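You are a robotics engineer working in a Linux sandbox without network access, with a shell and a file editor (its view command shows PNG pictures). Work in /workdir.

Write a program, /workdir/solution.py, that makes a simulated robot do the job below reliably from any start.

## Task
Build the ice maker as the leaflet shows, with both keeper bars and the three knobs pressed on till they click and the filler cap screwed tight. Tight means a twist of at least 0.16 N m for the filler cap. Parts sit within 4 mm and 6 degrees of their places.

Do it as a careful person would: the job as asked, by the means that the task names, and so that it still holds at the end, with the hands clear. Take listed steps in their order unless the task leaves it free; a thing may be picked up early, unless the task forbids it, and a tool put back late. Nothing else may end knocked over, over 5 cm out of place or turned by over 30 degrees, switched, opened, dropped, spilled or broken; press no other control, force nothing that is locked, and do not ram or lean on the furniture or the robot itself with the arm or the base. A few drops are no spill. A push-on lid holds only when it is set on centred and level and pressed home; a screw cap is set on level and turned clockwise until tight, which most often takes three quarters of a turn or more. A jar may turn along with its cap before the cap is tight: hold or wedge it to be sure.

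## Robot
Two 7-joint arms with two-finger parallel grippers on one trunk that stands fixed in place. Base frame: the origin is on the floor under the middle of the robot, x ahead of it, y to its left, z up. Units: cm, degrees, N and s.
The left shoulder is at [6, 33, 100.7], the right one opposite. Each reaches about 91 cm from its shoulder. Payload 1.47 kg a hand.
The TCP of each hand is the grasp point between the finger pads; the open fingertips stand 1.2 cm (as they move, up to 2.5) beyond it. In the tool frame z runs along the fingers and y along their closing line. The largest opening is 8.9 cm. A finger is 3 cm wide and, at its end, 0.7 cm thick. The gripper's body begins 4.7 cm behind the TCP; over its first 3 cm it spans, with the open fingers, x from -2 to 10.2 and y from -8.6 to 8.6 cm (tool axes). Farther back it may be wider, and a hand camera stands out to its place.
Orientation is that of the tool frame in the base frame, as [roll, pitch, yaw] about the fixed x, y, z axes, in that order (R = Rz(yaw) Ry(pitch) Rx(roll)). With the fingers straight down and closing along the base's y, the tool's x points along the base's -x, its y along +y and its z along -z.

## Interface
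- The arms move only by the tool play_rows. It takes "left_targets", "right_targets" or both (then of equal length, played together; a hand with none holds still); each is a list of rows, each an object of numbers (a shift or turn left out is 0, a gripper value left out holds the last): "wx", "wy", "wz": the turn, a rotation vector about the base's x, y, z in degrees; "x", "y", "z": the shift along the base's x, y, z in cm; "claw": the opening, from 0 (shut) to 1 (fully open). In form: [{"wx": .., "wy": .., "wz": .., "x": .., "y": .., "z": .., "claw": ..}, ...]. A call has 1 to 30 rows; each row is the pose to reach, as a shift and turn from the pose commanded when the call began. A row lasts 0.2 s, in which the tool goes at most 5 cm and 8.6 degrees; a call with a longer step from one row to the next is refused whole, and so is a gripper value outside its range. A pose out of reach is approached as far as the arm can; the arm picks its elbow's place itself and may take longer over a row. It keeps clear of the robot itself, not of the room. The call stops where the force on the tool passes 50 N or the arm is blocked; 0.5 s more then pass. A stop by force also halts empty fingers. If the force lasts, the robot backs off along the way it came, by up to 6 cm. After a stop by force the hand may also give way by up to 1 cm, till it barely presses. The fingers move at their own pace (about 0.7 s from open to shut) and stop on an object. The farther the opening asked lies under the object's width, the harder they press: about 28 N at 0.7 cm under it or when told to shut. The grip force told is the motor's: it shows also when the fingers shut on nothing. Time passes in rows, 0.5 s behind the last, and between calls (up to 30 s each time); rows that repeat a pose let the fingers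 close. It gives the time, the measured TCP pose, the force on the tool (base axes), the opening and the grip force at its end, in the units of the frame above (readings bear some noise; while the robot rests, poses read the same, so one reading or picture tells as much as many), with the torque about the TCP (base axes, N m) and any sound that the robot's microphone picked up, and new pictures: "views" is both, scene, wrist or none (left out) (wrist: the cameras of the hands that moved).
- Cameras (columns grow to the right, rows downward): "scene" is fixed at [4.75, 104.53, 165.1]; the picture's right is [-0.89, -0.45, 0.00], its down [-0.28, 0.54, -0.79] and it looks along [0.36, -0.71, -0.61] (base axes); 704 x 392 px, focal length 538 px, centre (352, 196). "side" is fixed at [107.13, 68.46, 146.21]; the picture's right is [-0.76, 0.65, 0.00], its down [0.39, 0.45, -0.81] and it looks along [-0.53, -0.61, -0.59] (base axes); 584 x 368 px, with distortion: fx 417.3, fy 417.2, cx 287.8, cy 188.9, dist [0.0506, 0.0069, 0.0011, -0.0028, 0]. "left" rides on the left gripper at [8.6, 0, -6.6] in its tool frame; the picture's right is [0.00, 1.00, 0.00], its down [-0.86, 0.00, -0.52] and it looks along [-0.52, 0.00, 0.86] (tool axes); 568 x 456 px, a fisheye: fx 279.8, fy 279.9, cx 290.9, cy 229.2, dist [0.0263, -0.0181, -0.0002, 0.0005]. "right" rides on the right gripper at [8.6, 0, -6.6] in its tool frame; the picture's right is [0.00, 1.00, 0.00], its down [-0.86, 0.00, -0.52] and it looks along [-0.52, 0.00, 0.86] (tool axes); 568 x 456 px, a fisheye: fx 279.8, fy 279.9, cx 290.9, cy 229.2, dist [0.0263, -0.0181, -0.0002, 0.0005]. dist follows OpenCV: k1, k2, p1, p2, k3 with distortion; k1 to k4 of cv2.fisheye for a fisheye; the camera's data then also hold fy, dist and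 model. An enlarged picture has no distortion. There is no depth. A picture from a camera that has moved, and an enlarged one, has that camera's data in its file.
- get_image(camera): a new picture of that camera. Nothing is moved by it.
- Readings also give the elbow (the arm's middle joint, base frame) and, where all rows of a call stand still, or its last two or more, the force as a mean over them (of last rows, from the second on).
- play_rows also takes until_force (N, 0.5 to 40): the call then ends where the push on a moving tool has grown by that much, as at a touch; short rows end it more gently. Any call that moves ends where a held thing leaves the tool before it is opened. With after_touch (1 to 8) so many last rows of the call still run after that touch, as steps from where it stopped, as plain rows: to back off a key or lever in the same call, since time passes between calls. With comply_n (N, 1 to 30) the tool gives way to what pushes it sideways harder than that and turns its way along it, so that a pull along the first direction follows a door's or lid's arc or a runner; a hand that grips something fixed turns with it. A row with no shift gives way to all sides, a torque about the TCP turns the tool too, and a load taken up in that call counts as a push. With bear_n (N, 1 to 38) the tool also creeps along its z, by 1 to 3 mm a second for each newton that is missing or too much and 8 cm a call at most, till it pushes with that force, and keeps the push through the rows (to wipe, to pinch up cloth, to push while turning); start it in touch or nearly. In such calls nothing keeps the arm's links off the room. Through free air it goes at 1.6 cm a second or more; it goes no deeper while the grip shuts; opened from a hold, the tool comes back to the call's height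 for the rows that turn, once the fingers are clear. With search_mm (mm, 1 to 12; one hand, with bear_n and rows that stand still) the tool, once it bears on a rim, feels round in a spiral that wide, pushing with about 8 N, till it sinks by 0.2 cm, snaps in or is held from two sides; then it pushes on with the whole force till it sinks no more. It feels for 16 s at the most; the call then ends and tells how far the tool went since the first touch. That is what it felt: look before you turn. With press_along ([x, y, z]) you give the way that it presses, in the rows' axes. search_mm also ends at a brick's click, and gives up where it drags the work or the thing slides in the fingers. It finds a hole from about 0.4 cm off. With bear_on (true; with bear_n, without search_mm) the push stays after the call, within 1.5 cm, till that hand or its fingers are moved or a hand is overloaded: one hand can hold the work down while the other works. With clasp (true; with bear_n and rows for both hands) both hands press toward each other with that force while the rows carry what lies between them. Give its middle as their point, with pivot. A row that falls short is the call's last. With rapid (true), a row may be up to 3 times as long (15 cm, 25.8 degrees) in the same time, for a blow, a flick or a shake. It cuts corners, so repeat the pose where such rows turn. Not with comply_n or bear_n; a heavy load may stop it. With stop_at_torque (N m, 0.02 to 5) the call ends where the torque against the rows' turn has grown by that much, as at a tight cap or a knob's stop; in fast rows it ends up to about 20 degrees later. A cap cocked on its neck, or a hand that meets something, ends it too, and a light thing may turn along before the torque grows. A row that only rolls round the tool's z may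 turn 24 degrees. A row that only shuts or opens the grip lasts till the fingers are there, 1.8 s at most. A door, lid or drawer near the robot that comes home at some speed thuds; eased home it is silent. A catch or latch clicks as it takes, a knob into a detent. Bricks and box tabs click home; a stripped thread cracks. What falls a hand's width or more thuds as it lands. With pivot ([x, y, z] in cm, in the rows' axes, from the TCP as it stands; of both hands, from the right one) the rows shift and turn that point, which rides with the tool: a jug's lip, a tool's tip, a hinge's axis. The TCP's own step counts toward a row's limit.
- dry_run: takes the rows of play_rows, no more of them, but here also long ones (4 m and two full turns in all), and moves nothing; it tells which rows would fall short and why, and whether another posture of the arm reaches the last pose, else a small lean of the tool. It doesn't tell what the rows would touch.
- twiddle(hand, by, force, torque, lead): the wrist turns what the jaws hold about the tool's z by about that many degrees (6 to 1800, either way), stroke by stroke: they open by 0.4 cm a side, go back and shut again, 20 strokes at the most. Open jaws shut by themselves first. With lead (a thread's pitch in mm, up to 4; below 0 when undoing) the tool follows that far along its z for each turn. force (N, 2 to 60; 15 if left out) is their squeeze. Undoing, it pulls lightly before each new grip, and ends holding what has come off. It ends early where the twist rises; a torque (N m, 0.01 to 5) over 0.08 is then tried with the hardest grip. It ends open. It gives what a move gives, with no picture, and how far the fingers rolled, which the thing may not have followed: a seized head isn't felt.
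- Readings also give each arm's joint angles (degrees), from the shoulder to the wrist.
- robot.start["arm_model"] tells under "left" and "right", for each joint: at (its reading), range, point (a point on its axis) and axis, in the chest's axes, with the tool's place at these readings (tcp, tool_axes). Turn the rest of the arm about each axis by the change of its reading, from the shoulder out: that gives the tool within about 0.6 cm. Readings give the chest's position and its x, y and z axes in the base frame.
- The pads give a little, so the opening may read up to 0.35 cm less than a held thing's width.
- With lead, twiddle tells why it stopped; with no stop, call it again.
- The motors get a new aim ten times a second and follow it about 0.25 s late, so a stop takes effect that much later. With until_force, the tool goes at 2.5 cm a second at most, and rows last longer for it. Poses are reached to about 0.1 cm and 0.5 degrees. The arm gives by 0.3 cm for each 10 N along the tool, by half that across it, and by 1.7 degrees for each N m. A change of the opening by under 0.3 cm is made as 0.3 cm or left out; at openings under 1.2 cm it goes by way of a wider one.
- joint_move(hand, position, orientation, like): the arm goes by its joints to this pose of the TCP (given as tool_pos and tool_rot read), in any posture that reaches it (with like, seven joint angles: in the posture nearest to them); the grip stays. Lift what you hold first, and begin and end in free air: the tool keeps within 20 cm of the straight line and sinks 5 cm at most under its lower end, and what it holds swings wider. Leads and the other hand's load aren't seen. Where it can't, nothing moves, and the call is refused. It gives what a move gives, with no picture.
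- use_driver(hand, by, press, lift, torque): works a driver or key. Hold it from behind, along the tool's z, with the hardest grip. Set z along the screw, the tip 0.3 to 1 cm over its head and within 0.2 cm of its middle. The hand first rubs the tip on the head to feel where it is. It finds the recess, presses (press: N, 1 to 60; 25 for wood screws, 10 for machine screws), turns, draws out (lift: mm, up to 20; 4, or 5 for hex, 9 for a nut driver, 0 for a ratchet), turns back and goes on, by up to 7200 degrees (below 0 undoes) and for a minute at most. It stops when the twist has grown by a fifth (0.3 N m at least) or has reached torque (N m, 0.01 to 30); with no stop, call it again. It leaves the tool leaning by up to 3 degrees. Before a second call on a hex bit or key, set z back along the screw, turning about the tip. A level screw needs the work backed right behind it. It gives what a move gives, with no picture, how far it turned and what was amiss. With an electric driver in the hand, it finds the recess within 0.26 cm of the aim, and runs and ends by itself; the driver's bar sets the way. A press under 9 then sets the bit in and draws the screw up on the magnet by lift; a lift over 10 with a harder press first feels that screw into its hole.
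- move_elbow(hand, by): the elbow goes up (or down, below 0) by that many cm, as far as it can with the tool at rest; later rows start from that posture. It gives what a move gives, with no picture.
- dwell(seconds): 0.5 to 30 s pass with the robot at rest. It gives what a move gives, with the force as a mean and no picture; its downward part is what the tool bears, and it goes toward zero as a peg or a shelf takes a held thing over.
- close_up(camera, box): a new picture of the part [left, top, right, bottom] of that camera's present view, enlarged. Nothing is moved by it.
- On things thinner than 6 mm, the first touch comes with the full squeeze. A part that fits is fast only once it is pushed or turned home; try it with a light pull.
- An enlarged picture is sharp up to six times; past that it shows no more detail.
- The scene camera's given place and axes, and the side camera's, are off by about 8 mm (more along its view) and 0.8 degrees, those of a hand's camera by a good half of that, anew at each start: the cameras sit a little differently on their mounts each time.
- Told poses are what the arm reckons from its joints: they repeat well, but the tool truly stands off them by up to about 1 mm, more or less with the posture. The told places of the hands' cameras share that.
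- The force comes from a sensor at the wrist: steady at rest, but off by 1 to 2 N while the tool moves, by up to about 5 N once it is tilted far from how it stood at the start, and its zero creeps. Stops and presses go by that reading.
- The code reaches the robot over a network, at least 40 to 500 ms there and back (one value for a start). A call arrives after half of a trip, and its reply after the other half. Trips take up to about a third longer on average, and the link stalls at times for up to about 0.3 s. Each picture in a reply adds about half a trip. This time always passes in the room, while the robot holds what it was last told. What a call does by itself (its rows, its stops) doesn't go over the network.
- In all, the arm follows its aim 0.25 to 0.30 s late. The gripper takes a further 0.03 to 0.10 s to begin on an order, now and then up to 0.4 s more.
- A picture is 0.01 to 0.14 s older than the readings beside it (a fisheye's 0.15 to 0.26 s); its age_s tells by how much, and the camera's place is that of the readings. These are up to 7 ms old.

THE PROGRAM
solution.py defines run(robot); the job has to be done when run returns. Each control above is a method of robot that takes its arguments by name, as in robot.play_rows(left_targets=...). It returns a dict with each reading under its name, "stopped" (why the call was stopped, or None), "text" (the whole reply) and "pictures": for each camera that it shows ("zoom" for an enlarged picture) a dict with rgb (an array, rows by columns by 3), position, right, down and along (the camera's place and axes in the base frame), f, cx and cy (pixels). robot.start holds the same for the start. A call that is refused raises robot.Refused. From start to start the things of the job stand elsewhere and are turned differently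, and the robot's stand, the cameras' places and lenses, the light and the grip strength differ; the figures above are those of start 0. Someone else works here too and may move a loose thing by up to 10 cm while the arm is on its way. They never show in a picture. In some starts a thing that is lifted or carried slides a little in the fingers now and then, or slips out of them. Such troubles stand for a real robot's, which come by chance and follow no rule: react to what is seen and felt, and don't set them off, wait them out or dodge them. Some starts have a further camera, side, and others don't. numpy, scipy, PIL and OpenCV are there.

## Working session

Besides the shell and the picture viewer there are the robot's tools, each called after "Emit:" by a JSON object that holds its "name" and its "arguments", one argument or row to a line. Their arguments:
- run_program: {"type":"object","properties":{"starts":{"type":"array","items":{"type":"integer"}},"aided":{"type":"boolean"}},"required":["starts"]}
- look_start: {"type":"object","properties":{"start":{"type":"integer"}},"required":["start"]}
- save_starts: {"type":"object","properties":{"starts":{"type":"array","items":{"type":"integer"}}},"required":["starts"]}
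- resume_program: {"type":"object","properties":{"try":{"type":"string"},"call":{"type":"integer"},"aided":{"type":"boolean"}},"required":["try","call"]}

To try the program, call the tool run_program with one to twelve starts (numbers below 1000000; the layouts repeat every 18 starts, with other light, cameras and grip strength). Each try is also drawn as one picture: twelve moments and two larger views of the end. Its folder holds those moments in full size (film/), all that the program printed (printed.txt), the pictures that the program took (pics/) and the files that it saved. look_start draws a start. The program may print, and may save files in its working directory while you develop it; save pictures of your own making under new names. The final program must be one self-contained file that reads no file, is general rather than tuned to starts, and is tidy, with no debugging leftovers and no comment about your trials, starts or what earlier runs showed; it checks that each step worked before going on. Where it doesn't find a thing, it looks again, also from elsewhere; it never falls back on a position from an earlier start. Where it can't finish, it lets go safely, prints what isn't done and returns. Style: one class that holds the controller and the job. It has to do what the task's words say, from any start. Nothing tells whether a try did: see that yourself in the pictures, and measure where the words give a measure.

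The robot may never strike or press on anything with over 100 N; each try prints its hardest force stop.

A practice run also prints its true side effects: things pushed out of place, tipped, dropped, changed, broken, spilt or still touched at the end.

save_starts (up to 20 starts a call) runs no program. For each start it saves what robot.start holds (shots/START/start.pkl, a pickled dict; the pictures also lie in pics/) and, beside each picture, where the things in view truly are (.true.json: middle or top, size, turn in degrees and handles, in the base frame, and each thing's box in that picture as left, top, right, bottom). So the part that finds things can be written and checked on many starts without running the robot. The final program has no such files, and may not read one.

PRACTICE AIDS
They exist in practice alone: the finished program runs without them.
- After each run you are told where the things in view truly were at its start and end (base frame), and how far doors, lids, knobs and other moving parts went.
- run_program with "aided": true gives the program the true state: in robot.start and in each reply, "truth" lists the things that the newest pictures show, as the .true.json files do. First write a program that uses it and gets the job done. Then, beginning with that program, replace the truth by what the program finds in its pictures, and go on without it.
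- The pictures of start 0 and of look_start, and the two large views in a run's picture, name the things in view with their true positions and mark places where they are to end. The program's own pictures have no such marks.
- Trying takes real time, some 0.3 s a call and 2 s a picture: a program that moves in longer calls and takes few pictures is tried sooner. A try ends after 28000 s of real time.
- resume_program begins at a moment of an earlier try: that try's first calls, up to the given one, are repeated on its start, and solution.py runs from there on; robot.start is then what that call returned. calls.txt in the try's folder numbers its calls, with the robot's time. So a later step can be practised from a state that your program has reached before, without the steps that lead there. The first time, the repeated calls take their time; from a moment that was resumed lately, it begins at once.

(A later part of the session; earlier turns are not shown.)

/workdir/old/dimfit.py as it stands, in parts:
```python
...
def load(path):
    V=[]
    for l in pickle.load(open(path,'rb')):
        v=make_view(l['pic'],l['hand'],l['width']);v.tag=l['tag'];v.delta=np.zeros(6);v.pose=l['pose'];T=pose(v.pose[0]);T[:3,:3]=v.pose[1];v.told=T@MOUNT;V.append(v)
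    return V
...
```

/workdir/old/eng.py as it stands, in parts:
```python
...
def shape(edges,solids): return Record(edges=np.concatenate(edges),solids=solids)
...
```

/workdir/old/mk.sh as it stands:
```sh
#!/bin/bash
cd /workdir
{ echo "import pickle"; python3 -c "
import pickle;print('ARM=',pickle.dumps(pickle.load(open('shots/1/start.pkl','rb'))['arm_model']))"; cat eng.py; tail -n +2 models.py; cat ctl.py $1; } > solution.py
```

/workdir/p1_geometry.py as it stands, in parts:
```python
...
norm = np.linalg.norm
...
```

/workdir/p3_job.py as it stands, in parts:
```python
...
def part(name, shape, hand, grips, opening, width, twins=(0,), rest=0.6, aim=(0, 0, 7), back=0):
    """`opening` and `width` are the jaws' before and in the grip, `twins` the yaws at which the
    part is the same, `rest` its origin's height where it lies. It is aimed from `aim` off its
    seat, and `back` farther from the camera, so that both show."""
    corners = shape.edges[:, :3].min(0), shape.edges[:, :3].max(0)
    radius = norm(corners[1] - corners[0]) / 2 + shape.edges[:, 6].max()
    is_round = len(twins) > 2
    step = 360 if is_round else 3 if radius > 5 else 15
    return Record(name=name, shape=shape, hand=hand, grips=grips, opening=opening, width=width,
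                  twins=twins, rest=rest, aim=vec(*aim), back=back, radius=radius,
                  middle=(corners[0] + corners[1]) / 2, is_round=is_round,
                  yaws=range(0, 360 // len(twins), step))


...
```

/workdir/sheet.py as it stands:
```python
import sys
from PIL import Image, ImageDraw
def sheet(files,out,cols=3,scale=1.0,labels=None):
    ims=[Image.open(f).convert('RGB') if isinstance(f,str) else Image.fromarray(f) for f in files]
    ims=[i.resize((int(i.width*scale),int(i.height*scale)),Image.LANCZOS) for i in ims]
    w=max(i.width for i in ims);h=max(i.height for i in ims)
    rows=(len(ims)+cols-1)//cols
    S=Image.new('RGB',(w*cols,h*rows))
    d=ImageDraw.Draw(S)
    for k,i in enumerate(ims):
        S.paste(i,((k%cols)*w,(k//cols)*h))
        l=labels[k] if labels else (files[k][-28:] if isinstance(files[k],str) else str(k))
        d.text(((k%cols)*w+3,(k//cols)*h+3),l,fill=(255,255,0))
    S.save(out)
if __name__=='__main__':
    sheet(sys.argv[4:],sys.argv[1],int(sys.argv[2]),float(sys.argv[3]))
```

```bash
            found = max(filter(None, fits), key=lambda f: f.score + (f.key or 0), default=None)
            if not found or found.agreement < 0.5:
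                raise RuntimeError("the drawer is not to be seen in the frame")
            depth = -(inv(self.frame) @ found.pose)[1, 3]
            if depth < 0.15:
                return
            self.go("left", shifted(pusher(depth + 2), 5 * Z))
            self.go("left", pusher(depth + 2), until_force=5)
            self.move("left", pusher(-0.6), pace=0.4, rest=3, until_force=6)
            self.go("left", pusher(2.5), shifted(pusher(3), 6 * Z))
        raise RuntimeError("the drawer does not go home")

    def stand_frame_for_parts(self):
        """Turns the frame's front to the right, so that one hand can back what the other presses."""
        self.move_frame(self.free_place(0, (self.edge + 14, -4), 7.5))
        self.park("left")
        self.attempts("right", "calibrating", lambda: self.calibrate(
            "right", ((180, 31), (90, 5), (270, 45), (270, 0))))
        view = self.overview("right", self.edge + 22, -22)
        for kind in (TRAY, BAR, KNOB, STRAINER, CAP):
            self.take_note(view, kind)

    def insert_tray(self, seat):
        if self.lower(self.frame @ seat) > 0.12:
            self.bear(8, 6, search_mm=3, press_along=[0, 0, -1])
        if (self.held_pose() - self.frame @ seat)[2, 3] > 0.4:
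            raise RuntimeError("the shafts missed their slots")
        self.let_go()

    def insert_bar(self, seat):
        if self.lower(self.frame @ seat) > 0.45:
            raise RuntimeError("the holes missed the pegs")
        if not self.heard_click() and not self.bear(35, 12, press_along=[0, 0, -1]):
            raise RuntimeError("no click")
        self.let_go()

    def insert_knob(self, seat):
        """Presses a knob on while the left hand backs the frame."""
        inward = self.frame[:3, 1]
        brace = self.frame @ downward((0.9 * seat[0, 3], 9.3, 9.2), 270, -20)
        self.fly("left", shifted(brace, 2.5 * inward), 4)
        self.move("left", brace, pace=0.5, until_force=3)
        try:
            self.settle("right", self.frame @ seat @ pose(-2.2 * Y) @ inv(self.held.pose))
            self.move_held(self.frame @ seat @ pose(0.5 * Y), pace=0.25, until_force=5)
            if (inv(self.frame @ seat) @ self.held_pose())[1, 3] < -1.1:
                raise RuntimeError("the bore missed the shaft")
            if not (self.heard_click() or any(self.bear(force, 8, press_along=inward.tolist())
                                              for force in (22, 30, 37))):
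                raise RuntimeError("no click")
            self.let_go()
        finally:
            self.move("left", shifted(brace, 3 * inward))

    def insert_resting(self, seat):
        """Sets down a part that only lies in its seat."""
        if self.lower(self.frame @ seat) > 0.4:
            raise RuntimeError("it rests too high")
        self.let_go()

    def insert_cap(self, seat):
        """Sets the cap on and turns it down in strokes, pressing so that the frame stays."""
        if self.lower(self.frame @ seat) > 1.1:
            raise RuntimeError("it rests too high")
        start = self.tool("right")
        for _ in range(8):
            tool = self.tool("right")
            stopped = self.move("right", spun(tool, -140), spin=5, bear_n=12,
                                stop_at_torque=CAP_TORQUE)
            if stopped:
                break
            self.set_opening("right", 6.5)
            self.go("right", pose(self.tool("right")[:3, 3] - start[:3, 3]) @ start, spin=20)
            self.set_opening("right", 0)
        else:
            raise RuntimeError("it does not get tight")
        self.let_go()

    def build(self):
        self.survey()
        self.stand_frame_for_drawer()
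        self.install(DRAWER, SEATS[DRAWER.name][0], self.insert_drawer)
        self.attempts("left", "pushing the drawer", self.push_drawer_home)
        self.built.append((DRAWER, SEATS[DRAWER.name][0]))
        self.stand_frame_for_parts()
        for kind, insert in ((TRAY, self.insert_tray), (BAR, self.insert_bar),
                             (KNOB, self.insert_knob), (COVER, self.insert_resting),
                             (STRAINER, self.insert_resting), (CAP, self.insert_cap)):
            self.park("left" if kind.hand == "right" else "right")
            for seat in SEATS[kind.name]:
                self.install(kind, seat, insert)

    def run(self):
        try:
            self.build()
        except (RuntimeError, self.robot.Refused) as trouble:
            print(f"Stopped: {trouble}")
        for hand in ARMS:
            self.park(hand)
        undone = [kind.name for kind in (DRAWER, TRAY, BAR, KNOB, COVER, STRAINER, CAP)
                  if self.missing(kind)]
        print("Not done: " + ", ".join(undone) if undone else "The ice maker is built.")


def run(robot):
    IceMakerJob(robot).run()
E
python - <<'E'
s=open('p1_geometry.py').read()
s=s.replace('''import numpy as np
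from scipy.spatial''','''import numpy as np
from scipy.optimize import least_squares
from scipy.spatial''')
s=s.replace('''def gap(a, b):''','''def raised_to(m, height):
    return shifted(m, Z * max(0, height - m[2, 3]))


def spun(m, yaw):
    """The pose turned about the upright through its own place."""
    return pose(m[:3, 3], Z * yaw) @ shifted(m, -m[:3, 3])


def gap(a, b):''')
s=s.replace('''# ---------------------------------------------------------------------------- part models''','''def swivel(joints):
    """How far (radians) the elbow is swung from upright round the line from shoulder to wrist."""
    along = unit(joints[4] - joints[0])
    up, elbow = unit(Z - along * along[2]), joints[3] - joints[0]
    return np.arctan2(elbow @ np.cross(up, along), elbow @ up)


# ---------------------------------------------------------------------------- part models''')
open('p1_geometry.py','w').write(s)
s=open('p2_vision.py').read()
s=s.rstrip('\n')+'''


def distinct(things):
    """The records by falling score, without those that lie on a better one."""
    kept = []
    for thing in sorted(things, key=lambda t: -t.score):
        apart = 2.5 if thing.part is not TRAY else 4.5
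        if all(norm((thing.pose - other.pose)[:2, 3]) > apart for other in kept):
            kept.append(thing)
    return kept


'''
s=s.replace("    distinct = []\n","    kept = []\n").replace("for other in distinct):\n            distinct.append(offset)\n    return distinct[:3]","for other in kept):\n            kept.append(offset)\n    return kept[:3]")
open('p2_vision.py','w').write(s)
E
cat > dbg.py <<'E'


# ======================= DEV ONLY =======================
import pickle, time, functools
LOG=[];PICS=[];CNT=[0]
NAMES={id(p.shape):p.name for p in (FRAME,DRAWER,TRAY,BAR,KNOB,COVER,STRAINER,CAP)}
def _r(a,n=2): return np.round(np.array(a,float),n).tolist()
def _overlay(view,items):
    im=view.image.clip(0,255).astype(np.uint8).copy()
    for sh,m,others in items:
        i=visible_edges(view,sh,m,others)
        if not len(i): continue
        P,T=outline(sh.edges[i],m,view.camera[:3,3]);sl=max(1.1,.04/pixel_size(view,m));n,d,w=nearest_edges(view,P,T,round(2*sl))
        for p,dd,ww in zip(project(view,P),d,w): cv2.circle(im,(int(p[0]*16),int(p[1]*16)),10,(0,255,0) if abs(dd)<sl and ww>.08 else (255,0,0),-1,cv2.LINE_8,4)
    return im[...,::-1]
_fit=fit
def fit(view,shape,guess,spread,others=(),axes=None):
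    f=_fit(view,shape,guess,spread,others,axes);name=NAMES.get(id(shape),'asm')
    if f:
        if not hasattr(view,'best'): view.best={}
        k=(name,tuple((f.pose[:2,3]//4).tolist())) if view.wide else name
        if k not in view.best or f.score>view.best[k][0].score: view.best[k]=(f,shape,others)
        if not view.wide and not QUIET[0]: _pf(name,f,guess,view)
    elif not view.wide and not QUIET[0]: print('    fit',name,'None')
    return f
QUIET=[0]
def _pf(name,f,guess,view):
    print('    fit#%d %s at %s %s moved %s %s a%.2f n%d t%.2f k%s s%.2f'%(view.n,name,_r(f.pose[:3,3]),_r(turn_of(f.pose),1),_r(f.pose[:3,3]-guess[:3,3]),_r(turn_of(f.pose@inv(guess)),1),f.agreement,f.count,f.tint,None if f.key is None else round(f.key,2),f.score))
_mv=make_view
def make_view(picture,tool,mount,opening):
    v=_mv(picture,tool,mount,opening);CNT[0]+=1;v.n=CNT[0];v.wide=False;v.pic=picture;v.mount=mount;PICS.append(v);return v
class Proxy:
    def __init__(s,robot): s.r=robot;s.start=robot.start;s.Refused=robot.Refused;s.truth=None;s.n=0
    def __getattr__(s,name):
        def call(**kw):
            s.n+=1
            try: r=getattr(s.r,name)(**kw)
            except s.Refused as e:
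                print('  REFUSED',name,str(e)[:300]);raise
            if name=='close_up': s.truth=r.get('truth');return r
            h=kw.get('hand') or ('left' if 'left_targets' in kw else 'right')
            extra=[l[:150] for l in r['text'].split('\n') if not l.startswith(('left_','right_','chest','t:')) and 'joints allow' not in l and 'stops so far' not in l]
            opt={k:v for k,v in kw.items() if k in('until_force','bear_n','search_mm','stop_at_torque')}
            print('   c%d %s %s %s %s F%s T%s w%.2f q%s t%.0f %s %s'%(s.n,name[:5],h[0],_r(r[h+'_tool_pos']),_r(r[h+'_tool_rot'],1),_r(r[h+'_contact_force'],1),r[h+'_torque'],r[h+'_gripper_width'],[int(a) for a in r[h+'_joint angles']],r['t'],opt or '',extra or ''))
            return r
        return call
J=IceMakerJob
def wrap(name,after=None,quiet=False):
    f=getattr(J,name)
    @functools.wraps(f)
    def g(self,*a,**k):
        if not quiet: print('>',name,*[x.name if hasattr(x,'name') else _r(x[:3,3],1)+[round(yaw_of(x))] if isinstance(x,np.ndarray) and x.shape==(4,4) else '' for x in a])
        r=f(self,*a,**k)
        if after: after(self,r,*a)
        return r
    setattr(J,name,g)
for n in 'move_frame install aim examine find_frame put_back check_seat push_drawer_home recover'.split(): wrap(n)
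def _ov(self,v,*a): v.wide=True
wrap('overview',_ov,True)
def _lk(self,v,*a):
    v.truth=self.robot.truth;v.hand=a[0];v.frame=self.frame;v.held=self.held and (self.held.part.name,self.held.pose.copy());v.built=[(p.name,s) for p,s in self.built]
    if v.truth and TRUTH: print('    truth#%d'%v.n,[(t['name'].split()[-1],t['centre'],t['yaw'],t['tilt']) for t in v.truth if 'centre' in t and norm(vec(*t['centre'])-a[1])<a[2]*.6])
wrap('look',_lk,True)
wrap('spot',lambda s,r,v,p,c: print('  spot#%d'%v.n,p.name,[(_r(t.pose[:3,3],1),round(yaw_of(t.pose)),round(float(t.score),2)) for t in r]),True)
wrap('calibrate',lambda s,r,h,a: print('  CAL',h,_r((inv(CAMERA_MOUNT)@s.mounts[h])[:3,3],3),_r(turn_of(inv(CAMERA_MOUNT)@s.mounts[h]),3),'frame',_r(s.frame[:3,3],3),round(yaw_of(s.frame),2)))
def _sv(s,r): print('  edge',s.edge,'wood',s.wood,'frame',_r(s.frame[:3,3]),yaw_of(s.frame));cv2.imwrite('map.png',(s.bare*160+s.seen*80).astype(np.uint8).T[::-1,::-1])
wrap('survey',_sv)
wrap('faces_right',lambda s,r,v: print('  faces_right',r),True)
wrap('lower',lambda s,r,*a: print('  LOWER rest %.2f'%r,'rel',_r((inv(s.frame)@s.held_pose())[:3,3])),True)
wrap('bear',lambda s,r,*a: print('  BEAR',r,'rel',_r((inv(s.frame)@s.held_pose())[:3,3])),True)
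wrap('measure_held',lambda s,r,v: print('  HELD',_r(s.held.pose[:3,3]),_r(turn_of(s.held.pose),1)),True)
_me=J.measure
def _measure(self,view,part,guess,others=()):
    QUIET[0]=1;r=_me(self,view,part,guess,others);QUIET[0]=0
    if not view.wide:
        if r: _pf(part.name,r,guess,view)
        elif part.name in getattr(view,'best',{}): print('    REJECTED',end='');_pf(part.name,view.best[part.name][0],guess,view)
    return r
J.measure=_measure
_ls=least_squares
def least_squares(*a,**k):
    r=_ls(*a,**k);print('  cal cost %.1f'%r.cost);return r
TRUTH=True
def run(robot):
    t=time.time();job=J(Proxy(robot))
    try: job.run()
    finally:
        for v in PICS:
            cv2.imwrite('f%03d.jpg'%v.n,_overlay(v,[(sh,f.pose,o) for f,sh,o in getattr(v,'best',{}).values() if not v.wide or f.agreement>.5]),[1,92])
        pickle.dump([dict(n=v.n,pic=dict(v.pic,rgb=cv2.imencode('.png',v.pic['rgb'])[1]),tool=v.tool,mount=v.mount,opening=v.opening,truth=v.truth,hand=v.hand,frame=v.frame,held=v.held,built=v.built,best={k:f.pose for k,(f,_,_) in getattr(v,'best',{}).items()}) for v in PICS],open('views.pkl','wb'))
        print('real %.0f s, cpu %.0f s, pictures %d, calls %d'%(time.time()-t,time.process_time(),CNT[0],job.robot.n))
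E
cat > mk.sh <<'E'
#!/bin/bash
cd /workdir
cat p1_geometry.py p2_vision.py p3_job.py > clean.py
if [ "$1" = final ]; then cp clean.py solution.py; else cat clean.py dbg.py > solution.py; fi
python -c "import solution" && wc -l clean.py
E
chmod +x mk.sh; sed -i 's/FRAME.shape.solids + FRAME_BULK\[:0\]/FRAME.shape.solids/' p3_job.py; printf '\n' >> p1_geometry.py; ./mk.sh; python - <<'E'
import pickle,time
from solution import *
class R: start=pickle.load(open('shots/0/start.pkl','rb'));Refused=Exception
j=IceMakerJob(R)
print(R.start['arm_model']['left']['range'])
for h,g in (('left',downward((55,10,90),180)),('right',downward((60,11,92),270)),('right',downward((60,11,92),270,12)),('left',downward((55,10,90),0))):
    t=time.time();print(j.joints_for(h,g),time.time()-t)
for p in (FRAME,DRAWER,TRAY,BAR,KNOB,COVER,STRAINER,CAP): print(p.name,round(p.radius,1),p.middle.round(1),p.yaws)
E
```

```text
1426 clean.py
[[-175.0, 175.0], [-116.0, 118.0], [-175.0, 175.0], [-3.0, 181.0], [-175.0, 175.0], [-95.0, 178.0], [-175.0, 175.0]]
[-11.30730383  22.13928385  41.14981914 105.78445512 -16.94047225
  58.33392873  36.76769925] 0.005525827407836914
[-129.14082167  -58.55811674  147.79932816   40.37811686   27.12829761
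   85.96046632  -59.38577553] 0.0058422088623046875
[-123.25802537  -49.01328228  142.90086692   62.34353219   39.4468487
   72.27798095  -69.63924571] 0.0048100948333740234
[ -11.35187248   22.12112977   41.18874314  105.81849931  -16.94224376
   58.32449468 -143.23144265] 0.00477147102355957
frame 14.3 [0. 0. 6.] range(0, 360, 3)
drawer 12.6 [ 0.  -0.7  2.1] range(0, 360, 3)
tray 9.0 [ 0.  -1.1  1.7] range(0, 360, 3)
keeper bar 10.0 [0.  0.  0.6] range(0, 180, 3)
knob 3.6 [0. 0. 0.] range(0, 360, 15)
cover 15.5 [0. 0. 2.] range(0, 180, 3)
strainer 4.5 [0.  0.  1.5] range(0, 30, 360)
filler cap 6.3 [0.  0.  1.5] range(0, 30, 360)
```

```bash
cd /workdir; python - <<'E'
s=open('p3_job.py').read()
s=s.replace('''    corners = shape.edges[:, :3].min(0), shape.edges[:, :3].max(0)
    radius = norm(corners[1] - corners[0]) / 2 + shape.edges[:, 6].max()
''','''    places = shape.edges[:, :3]
    middle = (places.min(0) + places.max(0)) / 2
    radius = (norm(places - middle, axis=1) + shape.edges[:, 6]).max()
''').replace("middle=(corners[0] + corners[1]) / 2, is_round","middle=middle, is_round")
open('p3_job.py','w').write(s)
E
./mk.sh
```

```text
1427 clean.py
```

Emit:
{"name": "run_program", "arguments": {
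  "starts": [1],
  "aided": true
}}

```text
start 1: the program crashed; ended at 94 s after 53 calls; force stops 0; side effects: ice drawer is still touched; picture: runs/014_start1/film.png
truly, at the start (base frame, cm): ice maker frame middle [51.2, 10.7, 80.0], turned -25.0 degrees; ice drawer middle [41.3, 43.6, 77.0], turned 98.0 degrees; ice tray middle [58.1, -9.2, 76.5], turned -90.0 degrees; ice tray middle [58.1, -18.0, 76.5], turned -90.0 degrees; ice tray middle [58.2, -26.8, 76.5], turned -90.0 degrees; ice maker cover middle [59.6, 35.6, 76.8], turned -95.0 degrees; water strainer middle [36.5, -23.0, 76.3], turned -90.0 degrees; keeper bar middle [46.6, -18.0, 75.4], turned -90.0 degrees; keeper bar middle [42.4, -18.0, 75.4], turned -90.0 degrees; twist knob middle [36.2, -6.2, 76.2], turned -90.0 degrees; twist knob middle [36.2, -11.8, 76.2], turned -90.0 degrees; twist knob middle [36.2, -17.4, 76.2], turned -90.0 degrees; filler cap middle [35.0, -29.8, 76.3], turned -170.0 degrees; ice maker parts board middle [50.0, -18.0, 74.5], turned -90.0 degrees; ice maker leaflet middle [83.5, 14.9, 87.3], turned -95.0 degrees; ice maker top board middle [50.7, 36.4, 74.4], turned -95.0 degrees
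truly, at the end (base frame, cm): ice maker frame middle [49.0, 9.8, 80.0], turned -90.0 degrees; ice drawer middle [35.1, 19.7, 97.1], turned -134.0 degrees; ice tray middle [58.1, -9.2, 76.5], turned -90.0 degrees; ice tray middle [58.1, -18.0, 76.5], turned -90.0 degrees; ice tray middle [58.2, -26.8, 76.5], turned -90.0 degrees; ice maker cover middle [59.6, 35.6, 76.8], turned -95.0 degrees; water strainer middle [36.5, -23.0, 76.3], turned -90.0 degrees; keeper bar middle [46.6, -18.0, 75.4], turned -90.0 degrees; keeper bar middle [42.4, -18.0, 75.4], turned -90.0 degrees; twist knob middle [36.2, -6.2, 76.2], turned -90.0 degrees; twist knob middle [36.2, -11.8, 76.2], turned -90.0 degrees; twist knob middle [36.2, -17.4, 76.2], turned -90.0 degrees; filler cap middle [35.0, -29.8, 76.3], turned -170.0 degrees; ice maker top board middle [50.7, 36.4, 74.4], turned -95.0 degrees; ice maker parts board middle [50.0, -18.0, 74.5], turned -90.0 degrees
 play_ l [47.86, 44.84, 77.91] [-177.2, 1.5, 98.5] F[0.0, 0.1, 0.1] T[-0.01, 0.0, 0.0] w3.96 q[-141, -24, 126, 131, 33, 41, 58] t82 {'until_force': 5} 
   c47 play_ l [47.87, 44.83, 77.92] [-177.4, 1.5, 98.5] F[0.4, -0.1, 0.1] T[0.01, -0.08, -0.01] w1.68 q[-141, -24, 126, 131, 33, 40, 58] t83  
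   c48 play_ l [30.29, 23.85, 91.72] [-179.3, -0.3, -135.2] F[-0.1, 0.1, -1.1] T[0.05, 0.04, -0.01] w1.68 q[-79, -115, 48, 150, 66, 131, 175] t90  ['left hand out of reach, approached as far as the arm can: row 27 (row 27: joint 2, 7 at its end (1 is at the shoulder); short by 2.2 cm and 7.0 degree']
  REFUSED play_rows row 1 steps farther than a row can; nothing moved
drawer: row 1 steps farther than a row can; nothing moved
> recover 
   c50 play_ l [30.29, 23.85, 91.69] [-179.3, -0.2, -135.2] F[-0.1, 0.0, -1.1] T[0.06, 0.04, 0.0] w1.68 q[-79, -115, 48, 151, 66, 131, 175] t92  ['left hand out of reach, approached as far as the arm can: row 2 (row 2: joint 2, 7 at its end (1 is at the shoulder); short by 1.6 cm and 5.0 degrees)']
drawer: the arm fell short
> recover 
> put_back
   c51 play_ l [30.23, 23.97, 91.77] [-179.4, -0.3, -134.2] F[0.0, 0.1, -1.0] T[0.04, 0.05, 0.0] w1.68 q[-79, -115, 48, 150, 65, 131, 175] t93  ['left hand out of reach, approached as far as the arm can: row 2 (row 2: joint 2, 7 at its end (1 is at the shoulder); short by 0.3 cm and 6.0 degrees)']
  REFUSED play_rows the rows must be a list of 1 to 30 entries
Stopped: the rows must be a list of 1 to 30 entries
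   c53 play_ l [30.29, 23.9, 98.1] [-179.5, -0.2, -134.2] F[0.0, 0.2, -1.3] T[0.02, 0.06, 0.0] w1.68 q[-85, -105, 40, 142, 56, 131, 172] t94  
real 142 s, cpu 5 s, pictures 9, calls 53
Traceback (most recent call last):
  File "solution.py", line 1513, in run
    try: job.run()
         ~~~~~~~^^
  File "solution.py", line 1420, in run
    self.park(hand)
    ~~~~~~~~~^^^^^^
  File "solution.py", line 824, in park
    self.fly(hand, ARMS[hand].park)
    ~~~~~~~~^^^^^^^^^^^^^^^^^^^^^^^
  File "solution.py", line 816, in fly
    above, angles = self.within_reach(hand, raised_to(goal, ceiling))
                    ~~~~~~~~~~~~~~~~~^^^^^^^^^^^^^^^^^^^^^^^^^^^^^^^^
  File "solution.py", line 762, in within_reach
    raise RuntimeError("out of reach")
RuntimeError: out of reach
```

```bash
cd /workdir; cut -c1-210 runs/014_start1/printed.txt | head -100
```

```text
> survey
   c1 joint r [37.97, -29.98, 103.99] [180.0, 0.0, 0.1] F[0.1, 0.5, 0.2] T[-0.06, 0.01, 0.0] w8.88 q[-33, -36, 29, 132, 17, 80, -12] t4  
   c2 play_ r [38.02, -30.08, 103.98] [180.0, 0.0, 0.1] F[0.1, 0.1, -0.2] T[0.0, 0.01, 0.0] w8.88 q[-33, -36, 29, 132, 17, 80, -12] t5  
   c3 joint l [46.18, 8.0, 108.86] [-179.8, -20.0, -0.2] F[-0.1, -0.2, 0.1] T[0.01, 0.01, 0.0] w8.88 q[-93, 19, 138, 116, -29, 66, 53] t10  
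   c4 play_ l [46.18, 8.01, 108.83] [179.8, -20.2, 0.3] F[0.2, -0.2, -0.1] T[0.03, 0.03, 0.0] w8.88 q[-93, 19, 138, 116, -29, 66, 54] t12  
    truth#1 [('frame', [51.2, 10.7, 80.0], -25.0, 0), ('tray', [58.1, -9.2, 76.5], -90.0, 90)]
  spot#1 frame [([51.3, 10.9, 73.6], -25, 1.17)]
   c6 joint l [39.2, -3.11, 108.88] [-179.8, -20.2, -0.2] F[-0.2, -0.1, 0.1] T[0.02, -0.02, 0.0] w8.88 q[-61, 15, 123, 108, -32, 72, 70] t14  
   c7 play_ l [39.17, -3.11, 108.87] [179.8, -19.7, 0.4] F[0.0, 0.1, 0.0] T[-0.01, 0.01, -0.01] w8.88 q[-61, 15, 123, 108, -31, 72, 70] t16  
    truth#2 [('frame', [51.2, 10.7, 80.0], -25.0, 0), ('tray', [58.1, -9.2, 76.5], -90.0, 90), ('bar', [46.6, -18.0, 75.4], -90.0, 0), ('bar', [42.4, -18.0, 75.4], -90.0, 0), ('knob', [36.2, -6.2, 76.2], -90.0,
   c9 joint l [45.18, 33.99, 108.86] [179.8, -19.9, -0.1] F[0.0, -0.2, 0.2] T[0.03, 0.02, 0.0] w8.88 q[-152, 35, 158, 132, -16, 61, 12] t19  
   c10 play_ l [45.18, 33.97, 108.86] [-179.9, -20.2, 0.3] F[0.0, -0.1, 0.1] T[0.01, 0.01, -0.01] w8.88 q[-151, 36, 157, 133, -18, 61, 14] t20  
    truth#3 [('drawer', [41.3, 43.6, 77.0], 98.0, 0), ('cover', [59.6, 35.6, 76.8], -95.0, 0), ('board', [50.7, 36.4, 74.4], -95.0, 0)]
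  faces_right True
  spot#3 drawer [([40.7, 43.8, 74.3], 98, 1.04)]
  spot#3 cover [([59.6, 35.8, 74.6], 85, 1.3)]
  edge 29.0 wood -0.16623197 frame [51.31, 10.89, 74.0] -25.348991445288416
> move_frame [49.0, 10.0, 74.0, -90]
> examine frame [51.3, 10.9, 74.0, -25] [49.0, 10.0, 74.0, -90]
   c12 joint l [45.95, 6.47, 97.97] [179.9, 0.1, -25.4] F[-0.1, -0.1, -0.1] T[0.0, 0.0, 0.01] w8.88 q[-46, 11, 84, 112, -12, 66, 17] t25  
   c13 play_ l [45.82, 6.45, 89.71] [-179.7, 0.0, -25.4] F[0.0, 0.0, 0.2] T[-0.01, 0.0, 0.01] w4.44 q[-33, 18, 71, 120, -21, 55, 24] t26  
    truth#4 [('frame', [51.2, 10.7, 80.0], -25.0, 0)]
    fit#4 frame at [51.2, 10.86, 73.59] [-0.4, -0.2, -25.6] moved [-0.12, -0.03, -0.41] [-0.4, -0.2, -0.2] a0.90 n640 t1.00 kNone s1.18
   c15 play_ l [48.45, 5.32, 87.35] [179.6, -0.1, -25.3] F[0.0, 0.2, 0.0] T[-0.04, 0.0, 0.01] w4.44 q[-24, 26, 62, 115, -28, 55, 27] t28  
   c16 play_ l [48.48, 5.21, 82.31] [179.6, -0.5, -25.7] F[-0.2, 0.0, 0.0] T[-0.01, -0.02, 0.01] w4.44 q[-20, 31, 57, 117, -35, 49, 31] t31 {'until_force': 5} 
   c17 play_ l [48.46, 5.21, 82.32] [179.7, -0.5, -25.6] F[-1.1, 0.2, 0.2] T[0.05, 0.0, 0.11] w1.40 q[-20, 31, 57, 117, -35, 49, 31] t32  
   c18 play_ l [42.62, 10.02, 84.2] [179.8, -0.3, -90.2] F[-0.3, 0.0, -3.2] T[0.0, 0.2, 0.01] w1.40 q[-49, 32, 84, 132, -41, 52, -27] t36  
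   c19 play_ l [42.72, 9.95, 84.85] [179.8, -0.2, -90.2] F[-0.1, 0.1, -3.3] T[-0.01, 0.23, 0.01] w1.40 q[-49, 32, 85, 131, -41, 53, -28] t37  
   c20 play_ l [42.7, 9.96, 84.97] [-179.9, -0.1, -89.9] F[0.0, 0.2, -3.4] T[-0.03, 0.22, 0.01] w1.40 q[-50, 31, 85, 131, -41, 53, -27] t38  
   c21 play_ l [42.68, 9.99, 84.86] [-179.9, -0.1, -89.8] F[-0.1, 0.1, -3.2] T[-0.01, 0.21, 0.0] w1.40 q[-50, 31, 85, 131, -41, 53, -27] t39  
   c22 play_ l [42.65, 10.0, 82.36] [-179.9, -0.5, -90.3] F[0.0, 0.1, -2.7] T[-0.04, 0.16, 0.03] w1.40 q[-45, 32, 79, 133, -44, 49, -26] t42 {'until_force': 5} 
  LOWER rest -0.32 rel [0.06, 0.08, -0.32]
   c23 play_ l [42.68, 9.98, 82.33] [-179.9, -0.5, -90.3] F[0.1, 0.1, 0.1] T[-0.01, 0.01, 0.01] w4.44 q[-45, 32, 79, 132, -44, 49, -26] t44  
   c24 play_ l [42.71, 10.04, 86.34] [-179.8, -0.5, -90.4] F[0.0, -0.1, -0.1] T[0.02, 0.0, -0.01] w4.44 q[-53, 31, 89, 131, -39, 54, -29] t45  
> calibrate  
   c25 play_ l [42.72, 10.03, 98.04] [-179.8, -0.6, -90.3] F[0.1, 0.0, 0.1] T[-0.01, 0.0, 0.01] w4.44 q[-64, 32, 108, 121, -32, 72, -32] t47  
   c26 joint l [45.08, 9.94, 97.94] [-179.9, -31.2, -0.3] F[0.2, 0.1, 0.0] T[-0.02, 0.04, -0.01] w4.44 q[-105, 22, 144, 141, -50, 42, 71] t50  
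   c27 play_ l [45.04, 10.07, 95.97] [179.7, -30.9, 0.6] F[0.0, -0.1, 0.0] T[0.01, 0.02, -0.01] w8.88 q[-105, 20, 142, 142, -52, 39, 74] t51  
    truth#5 [('frame', [49.0, 9.8, 80.0], -90.0, 0)]
    fit#5 frame at [49.14, 9.99, 73.58] [-0.1, 0.2, -90.4] moved [0.14, -0.01, -0.42] [0.1, 0.2, -0.4] a0.97 n650 t1.00 kNone s1.25
   c29 play_ l [45.06, 10.06, 98.01] [179.6, -30.9, 0.5] F[0.0, 0.0, -0.1] T[0.0, 0.01, -0.01] w8.88 q[-104, 23, 143, 140, -50, 43, 72] t52  
   c30 joint l [49.03, 13.39, 98.06] [-179.9, -4.9, 90.2] F[-0.1, 0.1, 0.0] T[-0.02, -0.03, 0.0] w8.88 q[-50, 10, 80, 111, -15, 70, 126] t54  
   c31 play_ l [48.95, 13.48, 95.93] [-180.0, -5.3, 89.6] F[0.0, 0.2, 0.0] T[-0.03, -0.01, 0.01] w8.88 q[-47, 11, 78, 114, -17, 67, 127] t56  
    truth#6 [('frame', [49.0, 9.8, 80.0], -90.0, 0)]
    fit#6 frame at [48.8, 9.78, 73.57] [-0.1, 0.3, -90.6] moved [-0.2, -0.22, -0.43] [0.1, 0.3, -0.6] a0.81 n836 t1.00 kNone s1.10
   c33 play_ l [48.94, 13.47, 98.0] [179.9, -5.3, 89.6] F[-0.1, 0.3, 0.1] T[-0.05, -0.02, 0.01] w8.88 q[-50, 9, 80, 112, -14, 69, 125] t57  
   c34 joint l [49.02, 17.66, 98.02] [-180.0, -45.0, -90.1] F[-0.1, 0.1, -0.1] T[-0.03, 0.01, 0.0] w8.88 q[-99, 18, 105, 129, 33, 55, -103] t63  
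   c35 play_ l [48.96, 17.68, 94.46] [179.9, -45.0, -90.0] F[-0.3, 0.0, -0.1] T[-0.03, 0.0, 0.03] w8.88 q[-90, 15, 96, 131, 37, 52, -109] t64  
    truth#7 [('frame', [49.0, 9.8, 80.0], -90.0, 0)]
    fit#7 frame at [49.15, 9.55, 73.65] [-0.1, -0.1, -90.4] moved [0.15, -0.45, -0.35] [-0.1, -0.0, -0.4] a0.93 n751 t1.00 kNone s1.21
   c37 play_ l [48.96, 17.69, 98.02] [-179.8, -45.0, -90.0] F[-0.1, -0.2, 0.0] T[-0.01, 0.03, -0.02] w8.88 q[-100, 18, 106, 129, 33, 55, -103] t65  
   c38 joint l [44.47, 8.33, 98.04] [-180.0, 0.2, -159.9] F[0.0, 0.4, 0.1] T[-0.06, 0.02, 0.0] w8.88 q[-64, 16, 103, 117, -17, 67, -113] t68  
   c39 play_ l [44.46, 8.4, 95.66] [-179.8, -0.3, -160.3] F[-0.1, 0.2, 0.1] T[-0.02, 0.0, 0.01] w8.88 q[-61, 15, 98, 120, -17, 63, -114] t69  
    truth#8 [('frame', [49.0, 9.8, 80.0], -90.0, 0)]
    fit#8 frame at [49.16, 9.66, 73.54] [-0.0, -0.1, -90.5] moved [0.16, -0.34, -0.46] [-0.1, -0.1, -0.5] a0.94 n868 t1.00 kNone s1.22
  cal cost 23.1
  CAL left [0.065, 0.116, -0.437] [-0.097, 0.219, 0.067] frame [48.997, 9.813, 74.025] -90.5
  faces_right True
> install drawer [0.0, 0.0, 0.5, 0] 
> examine drawer [40.7, 43.8, 74.3, 98] [33.6, 9.9, 75.4, -90]
   c41 play_ l [44.44, 8.37, 97.96] [-179.8, -0.3, -160.3] F[0.0, 0.2, 0.1] T[-0.03, 0.0, 0.0] w8.88 q[-63, 17, 102, 117, -17, 67, -113] t70  
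   c42 joint l [48.28, 41.7, 98.03] [-179.6, -0.9, 97.8] F[0.0, -0.1, 0.2] T[0.01, 0.01, 0.0] w8.88 q[-125, 16, 119, 122, -16, 67, 99] t75  
   c43 play_ l [48.27, 41.75, 84.83] [-179.6, -1.0, 97.8] F[0.0, 0.3, 0.1] T[-0.04, 0.01, 0.01] w3.96 q[-121, -9, 109, 134, 12, 43, 77] t77  
    truth#9 [('drawer', [41.3, 43.6, 77.0], 98.0, 0)]
    fit#9 drawer at [40.61, 43.61, 74.7] [1.0, 3.4, 98.4] moved [-0.14, -0.16, 0.45] [-2.7, 2.0, 0.6] a0.75 n653 t1.00 k0.73 s1.02
   c45 play_ l [48.03, 44.82, 82.93] [-177.1, 1.0, 98.5] F[-0.1, 0.0, 0.2] T[-0.01, -0.01, 0.0] w3.96 q[-134, -17, 117, 130, 21, 46, 66] t79  
   c46 play_ l [47.86, 44.84, 77.91] [-177.2, 1.5, 98.5] F[0.0, 0.1, 0.1] T[-0.01, 0.0, 0.0] w3.96 q[-141, -24, 126, 131, 33, 41, 58] t82 {'until_force': 5} 
   c47 play_ l [47.87, 44.83, 77.92] [-177.4, 1.5, 98.5] F[0.4, -0.1, 0.1] T[0.01, -0.08, -0.01] w1.68 q[-141, -24, 126, 131, 33, 40, 58] t83  
   c48 play_ l [30.29, 23.85, 91.72] [-179.3, -0.3, -135.2] F[-0.1, 0.1, -1.1] T[0.05, 0.04, -0.01] w1.68 q[-79, -115, 48, 150, 66, 131, 175] t90  ['left hand out of reach, approached as far as the arm can: row
  REFUSED play_rows row 1 steps farther than a row can; nothing moved
drawer: row 1 steps farther than a row can; nothing moved
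> recover 
   c50 play_ l [30.29, 23.85, 91.69] [-179.3, -0.2, -135.2] F[-0.1, 0.0, -1.1] T[0.06, 0.04, 0.0] w1.68 q[-79, -115, 48, 151, 66, 131, 175] t92  ['left hand out of reach, approached as far as the arm can: row 2
drawer: the arm fell short
> recover 
> put_back
   c51 play_ l [30.23, 23.97, 91.77] [-179.4, -0.3, -134.2] F[0.0, 0.1, -1.0] T[0.04, 0.05, 0.0] w1.68 q[-79, -115, 48, 150, 65, 131, 175] t93  ['left hand out of reach, approached as far as the arm can: row 2 
  REFUSED play_rows the rows must be a list of 1 to 30 entries
Stopped: the rows must be a list of 1 to 30 entries
   c53 play_ l [30.29, 23.9, 98.1] [-179.5, -0.2, -134.2] F[0.0, 0.2, -1.3] T[0.02, 0.06, 0.0] w1.68 q[-85, -105, 40, 142, 56, 131, 172] t94  
real 142 s, cpu 5 s, pictures 9, calls 53
Traceback (most recent call last):
  File "solution.py", line 1513, in run
    try: job.run()
         ~~~~~~~^^
  File "solution.py", line 1420, in run
    self.park(hand)
    ~~~~~~~~~^^^^^^
  File "solution.py", line 824, in park
    self.fly(hand, ARMS[hand].park)
    ~~~~~~~~^^^^^^^^^^^^^^^^^^^^^^^
  File "solution.py", line 816, in fly
    above, angles = self.within_reach(hand, raised_to(goal, ceiling))
                    ~~~~~~~~~~~~~~~~~^^^^^^^^^^^^^^^^^^^^^^^^^^^^^^^^
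  File "solution.py", line 762, in within_reach
    raise RuntimeError("out of reach")
```

```bash
cd /workdir; python sheet.py v/x.png 3 1 runs/014_start1/f009.jpg runs/014_start1/f003.jpg runs/014_start1/map.png
```

```text
(no output)
```

View /workdir/v/x.png

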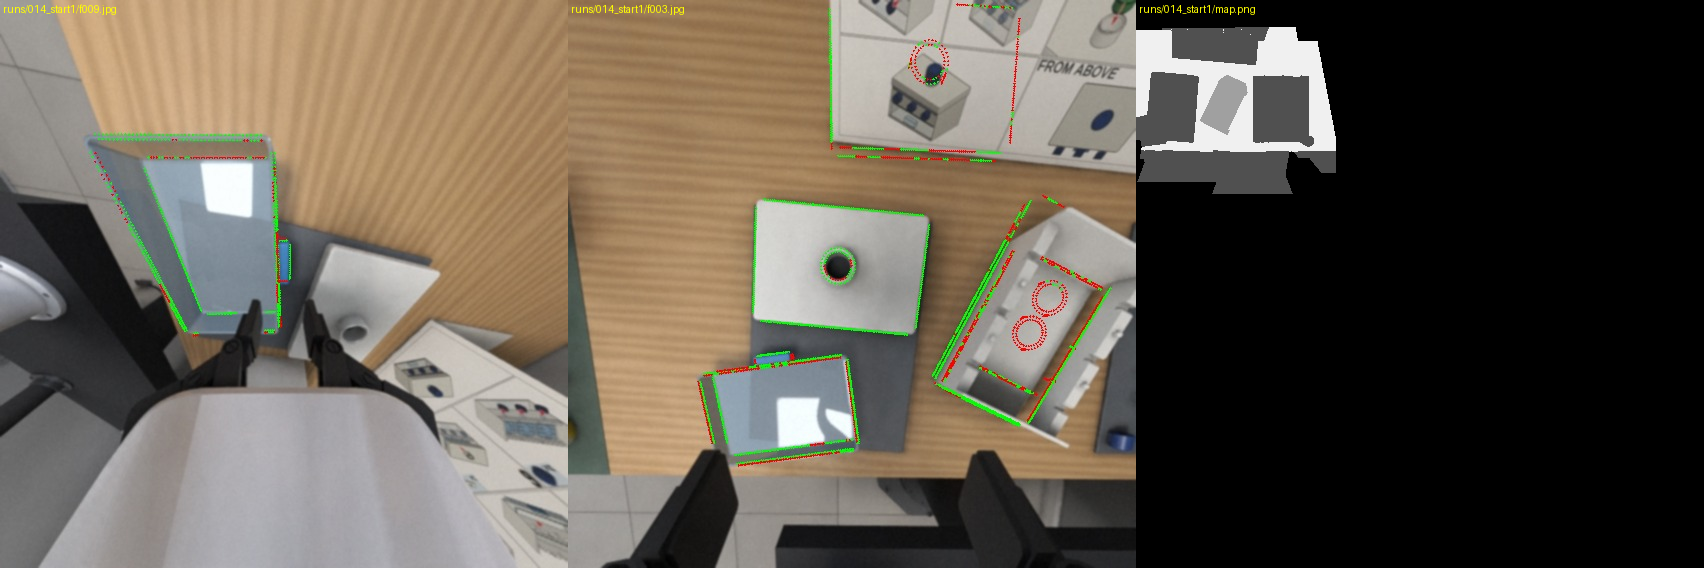

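```bash
cd /workdir; grep close_up runs/014_start1/calls.txt | cut -c1-140; python - <<'E'
import pickle,cv2,numpy as np
for v in pickle.load(open('runs/014_start1/views.pkl','rb')):
    p=v['pic'];im=cv2.imdecode(p['rgb'],1);h,w=im.shape[:2]
    print(v['n'],im.shape,round(p['f'],1),p['cx'],p['cy'],'x',round(-p['cx']/p['f'],3),round((w-p['cx'])/p['f'],3),'y',round(-p['cy']/p['f'],3),round((h-p['cy'])/p['f'],3),np.round(v['tool'][:3,:3].T@p['along'],3))
E
```

```text
5 11.7 s close_up
8 15.8 s close_up
11 20.0 s close_up
14 26.6 s close_up
28 50.9 s close_up
32 55.8 s close_up
36 64.0 s close_up
40 68.8 s close_up
44 77.3 s close_up
1 (568, 568, 3) 300.2 286.0 394.7 x -0.953 0.939 y -1.315 0.577 [-0.516 -0.002  0.856]
2 (568, 568, 3) 298.0 286.0 398.4 x -0.96 0.946 y -1.337 0.569 [-0.516 -0.     0.857]
3 (568, 568, 3) 300.2 283.5 394.5 x -0.944 0.948 y -1.314 0.578 [-0.515 -0.     0.857]
4 (568, 568, 3) 132.5 283.8 283.8 x -2.142 2.145 y -2.142 2.145 [-0.515 -0.     0.857]
5 (568, 568, 3) 446.6 283.6 286.7 x -0.635 0.637 y -0.642 0.63 [-0.516 -0.     0.856]
6 (568, 568, 3) 444.3 282.4 280.7 x -0.636 0.643 y -0.632 0.647 [-0.517  0.002  0.856]
7 (568, 568, 3) 444.3 287.2 285.5 x -0.646 0.632 y -0.643 0.636 [-0.518 -0.002  0.855]
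8 (568, 568, 3) 445.1 284.7 283.1 x -0.64 0.636 y -0.636 0.64 [-0.519  0.     0.855]
9 (568, 568, 3) 132.5 283.8 283.8 x -2.142 2.145 y -2.142 2.145 [-0.518  0.002  0.856]
```

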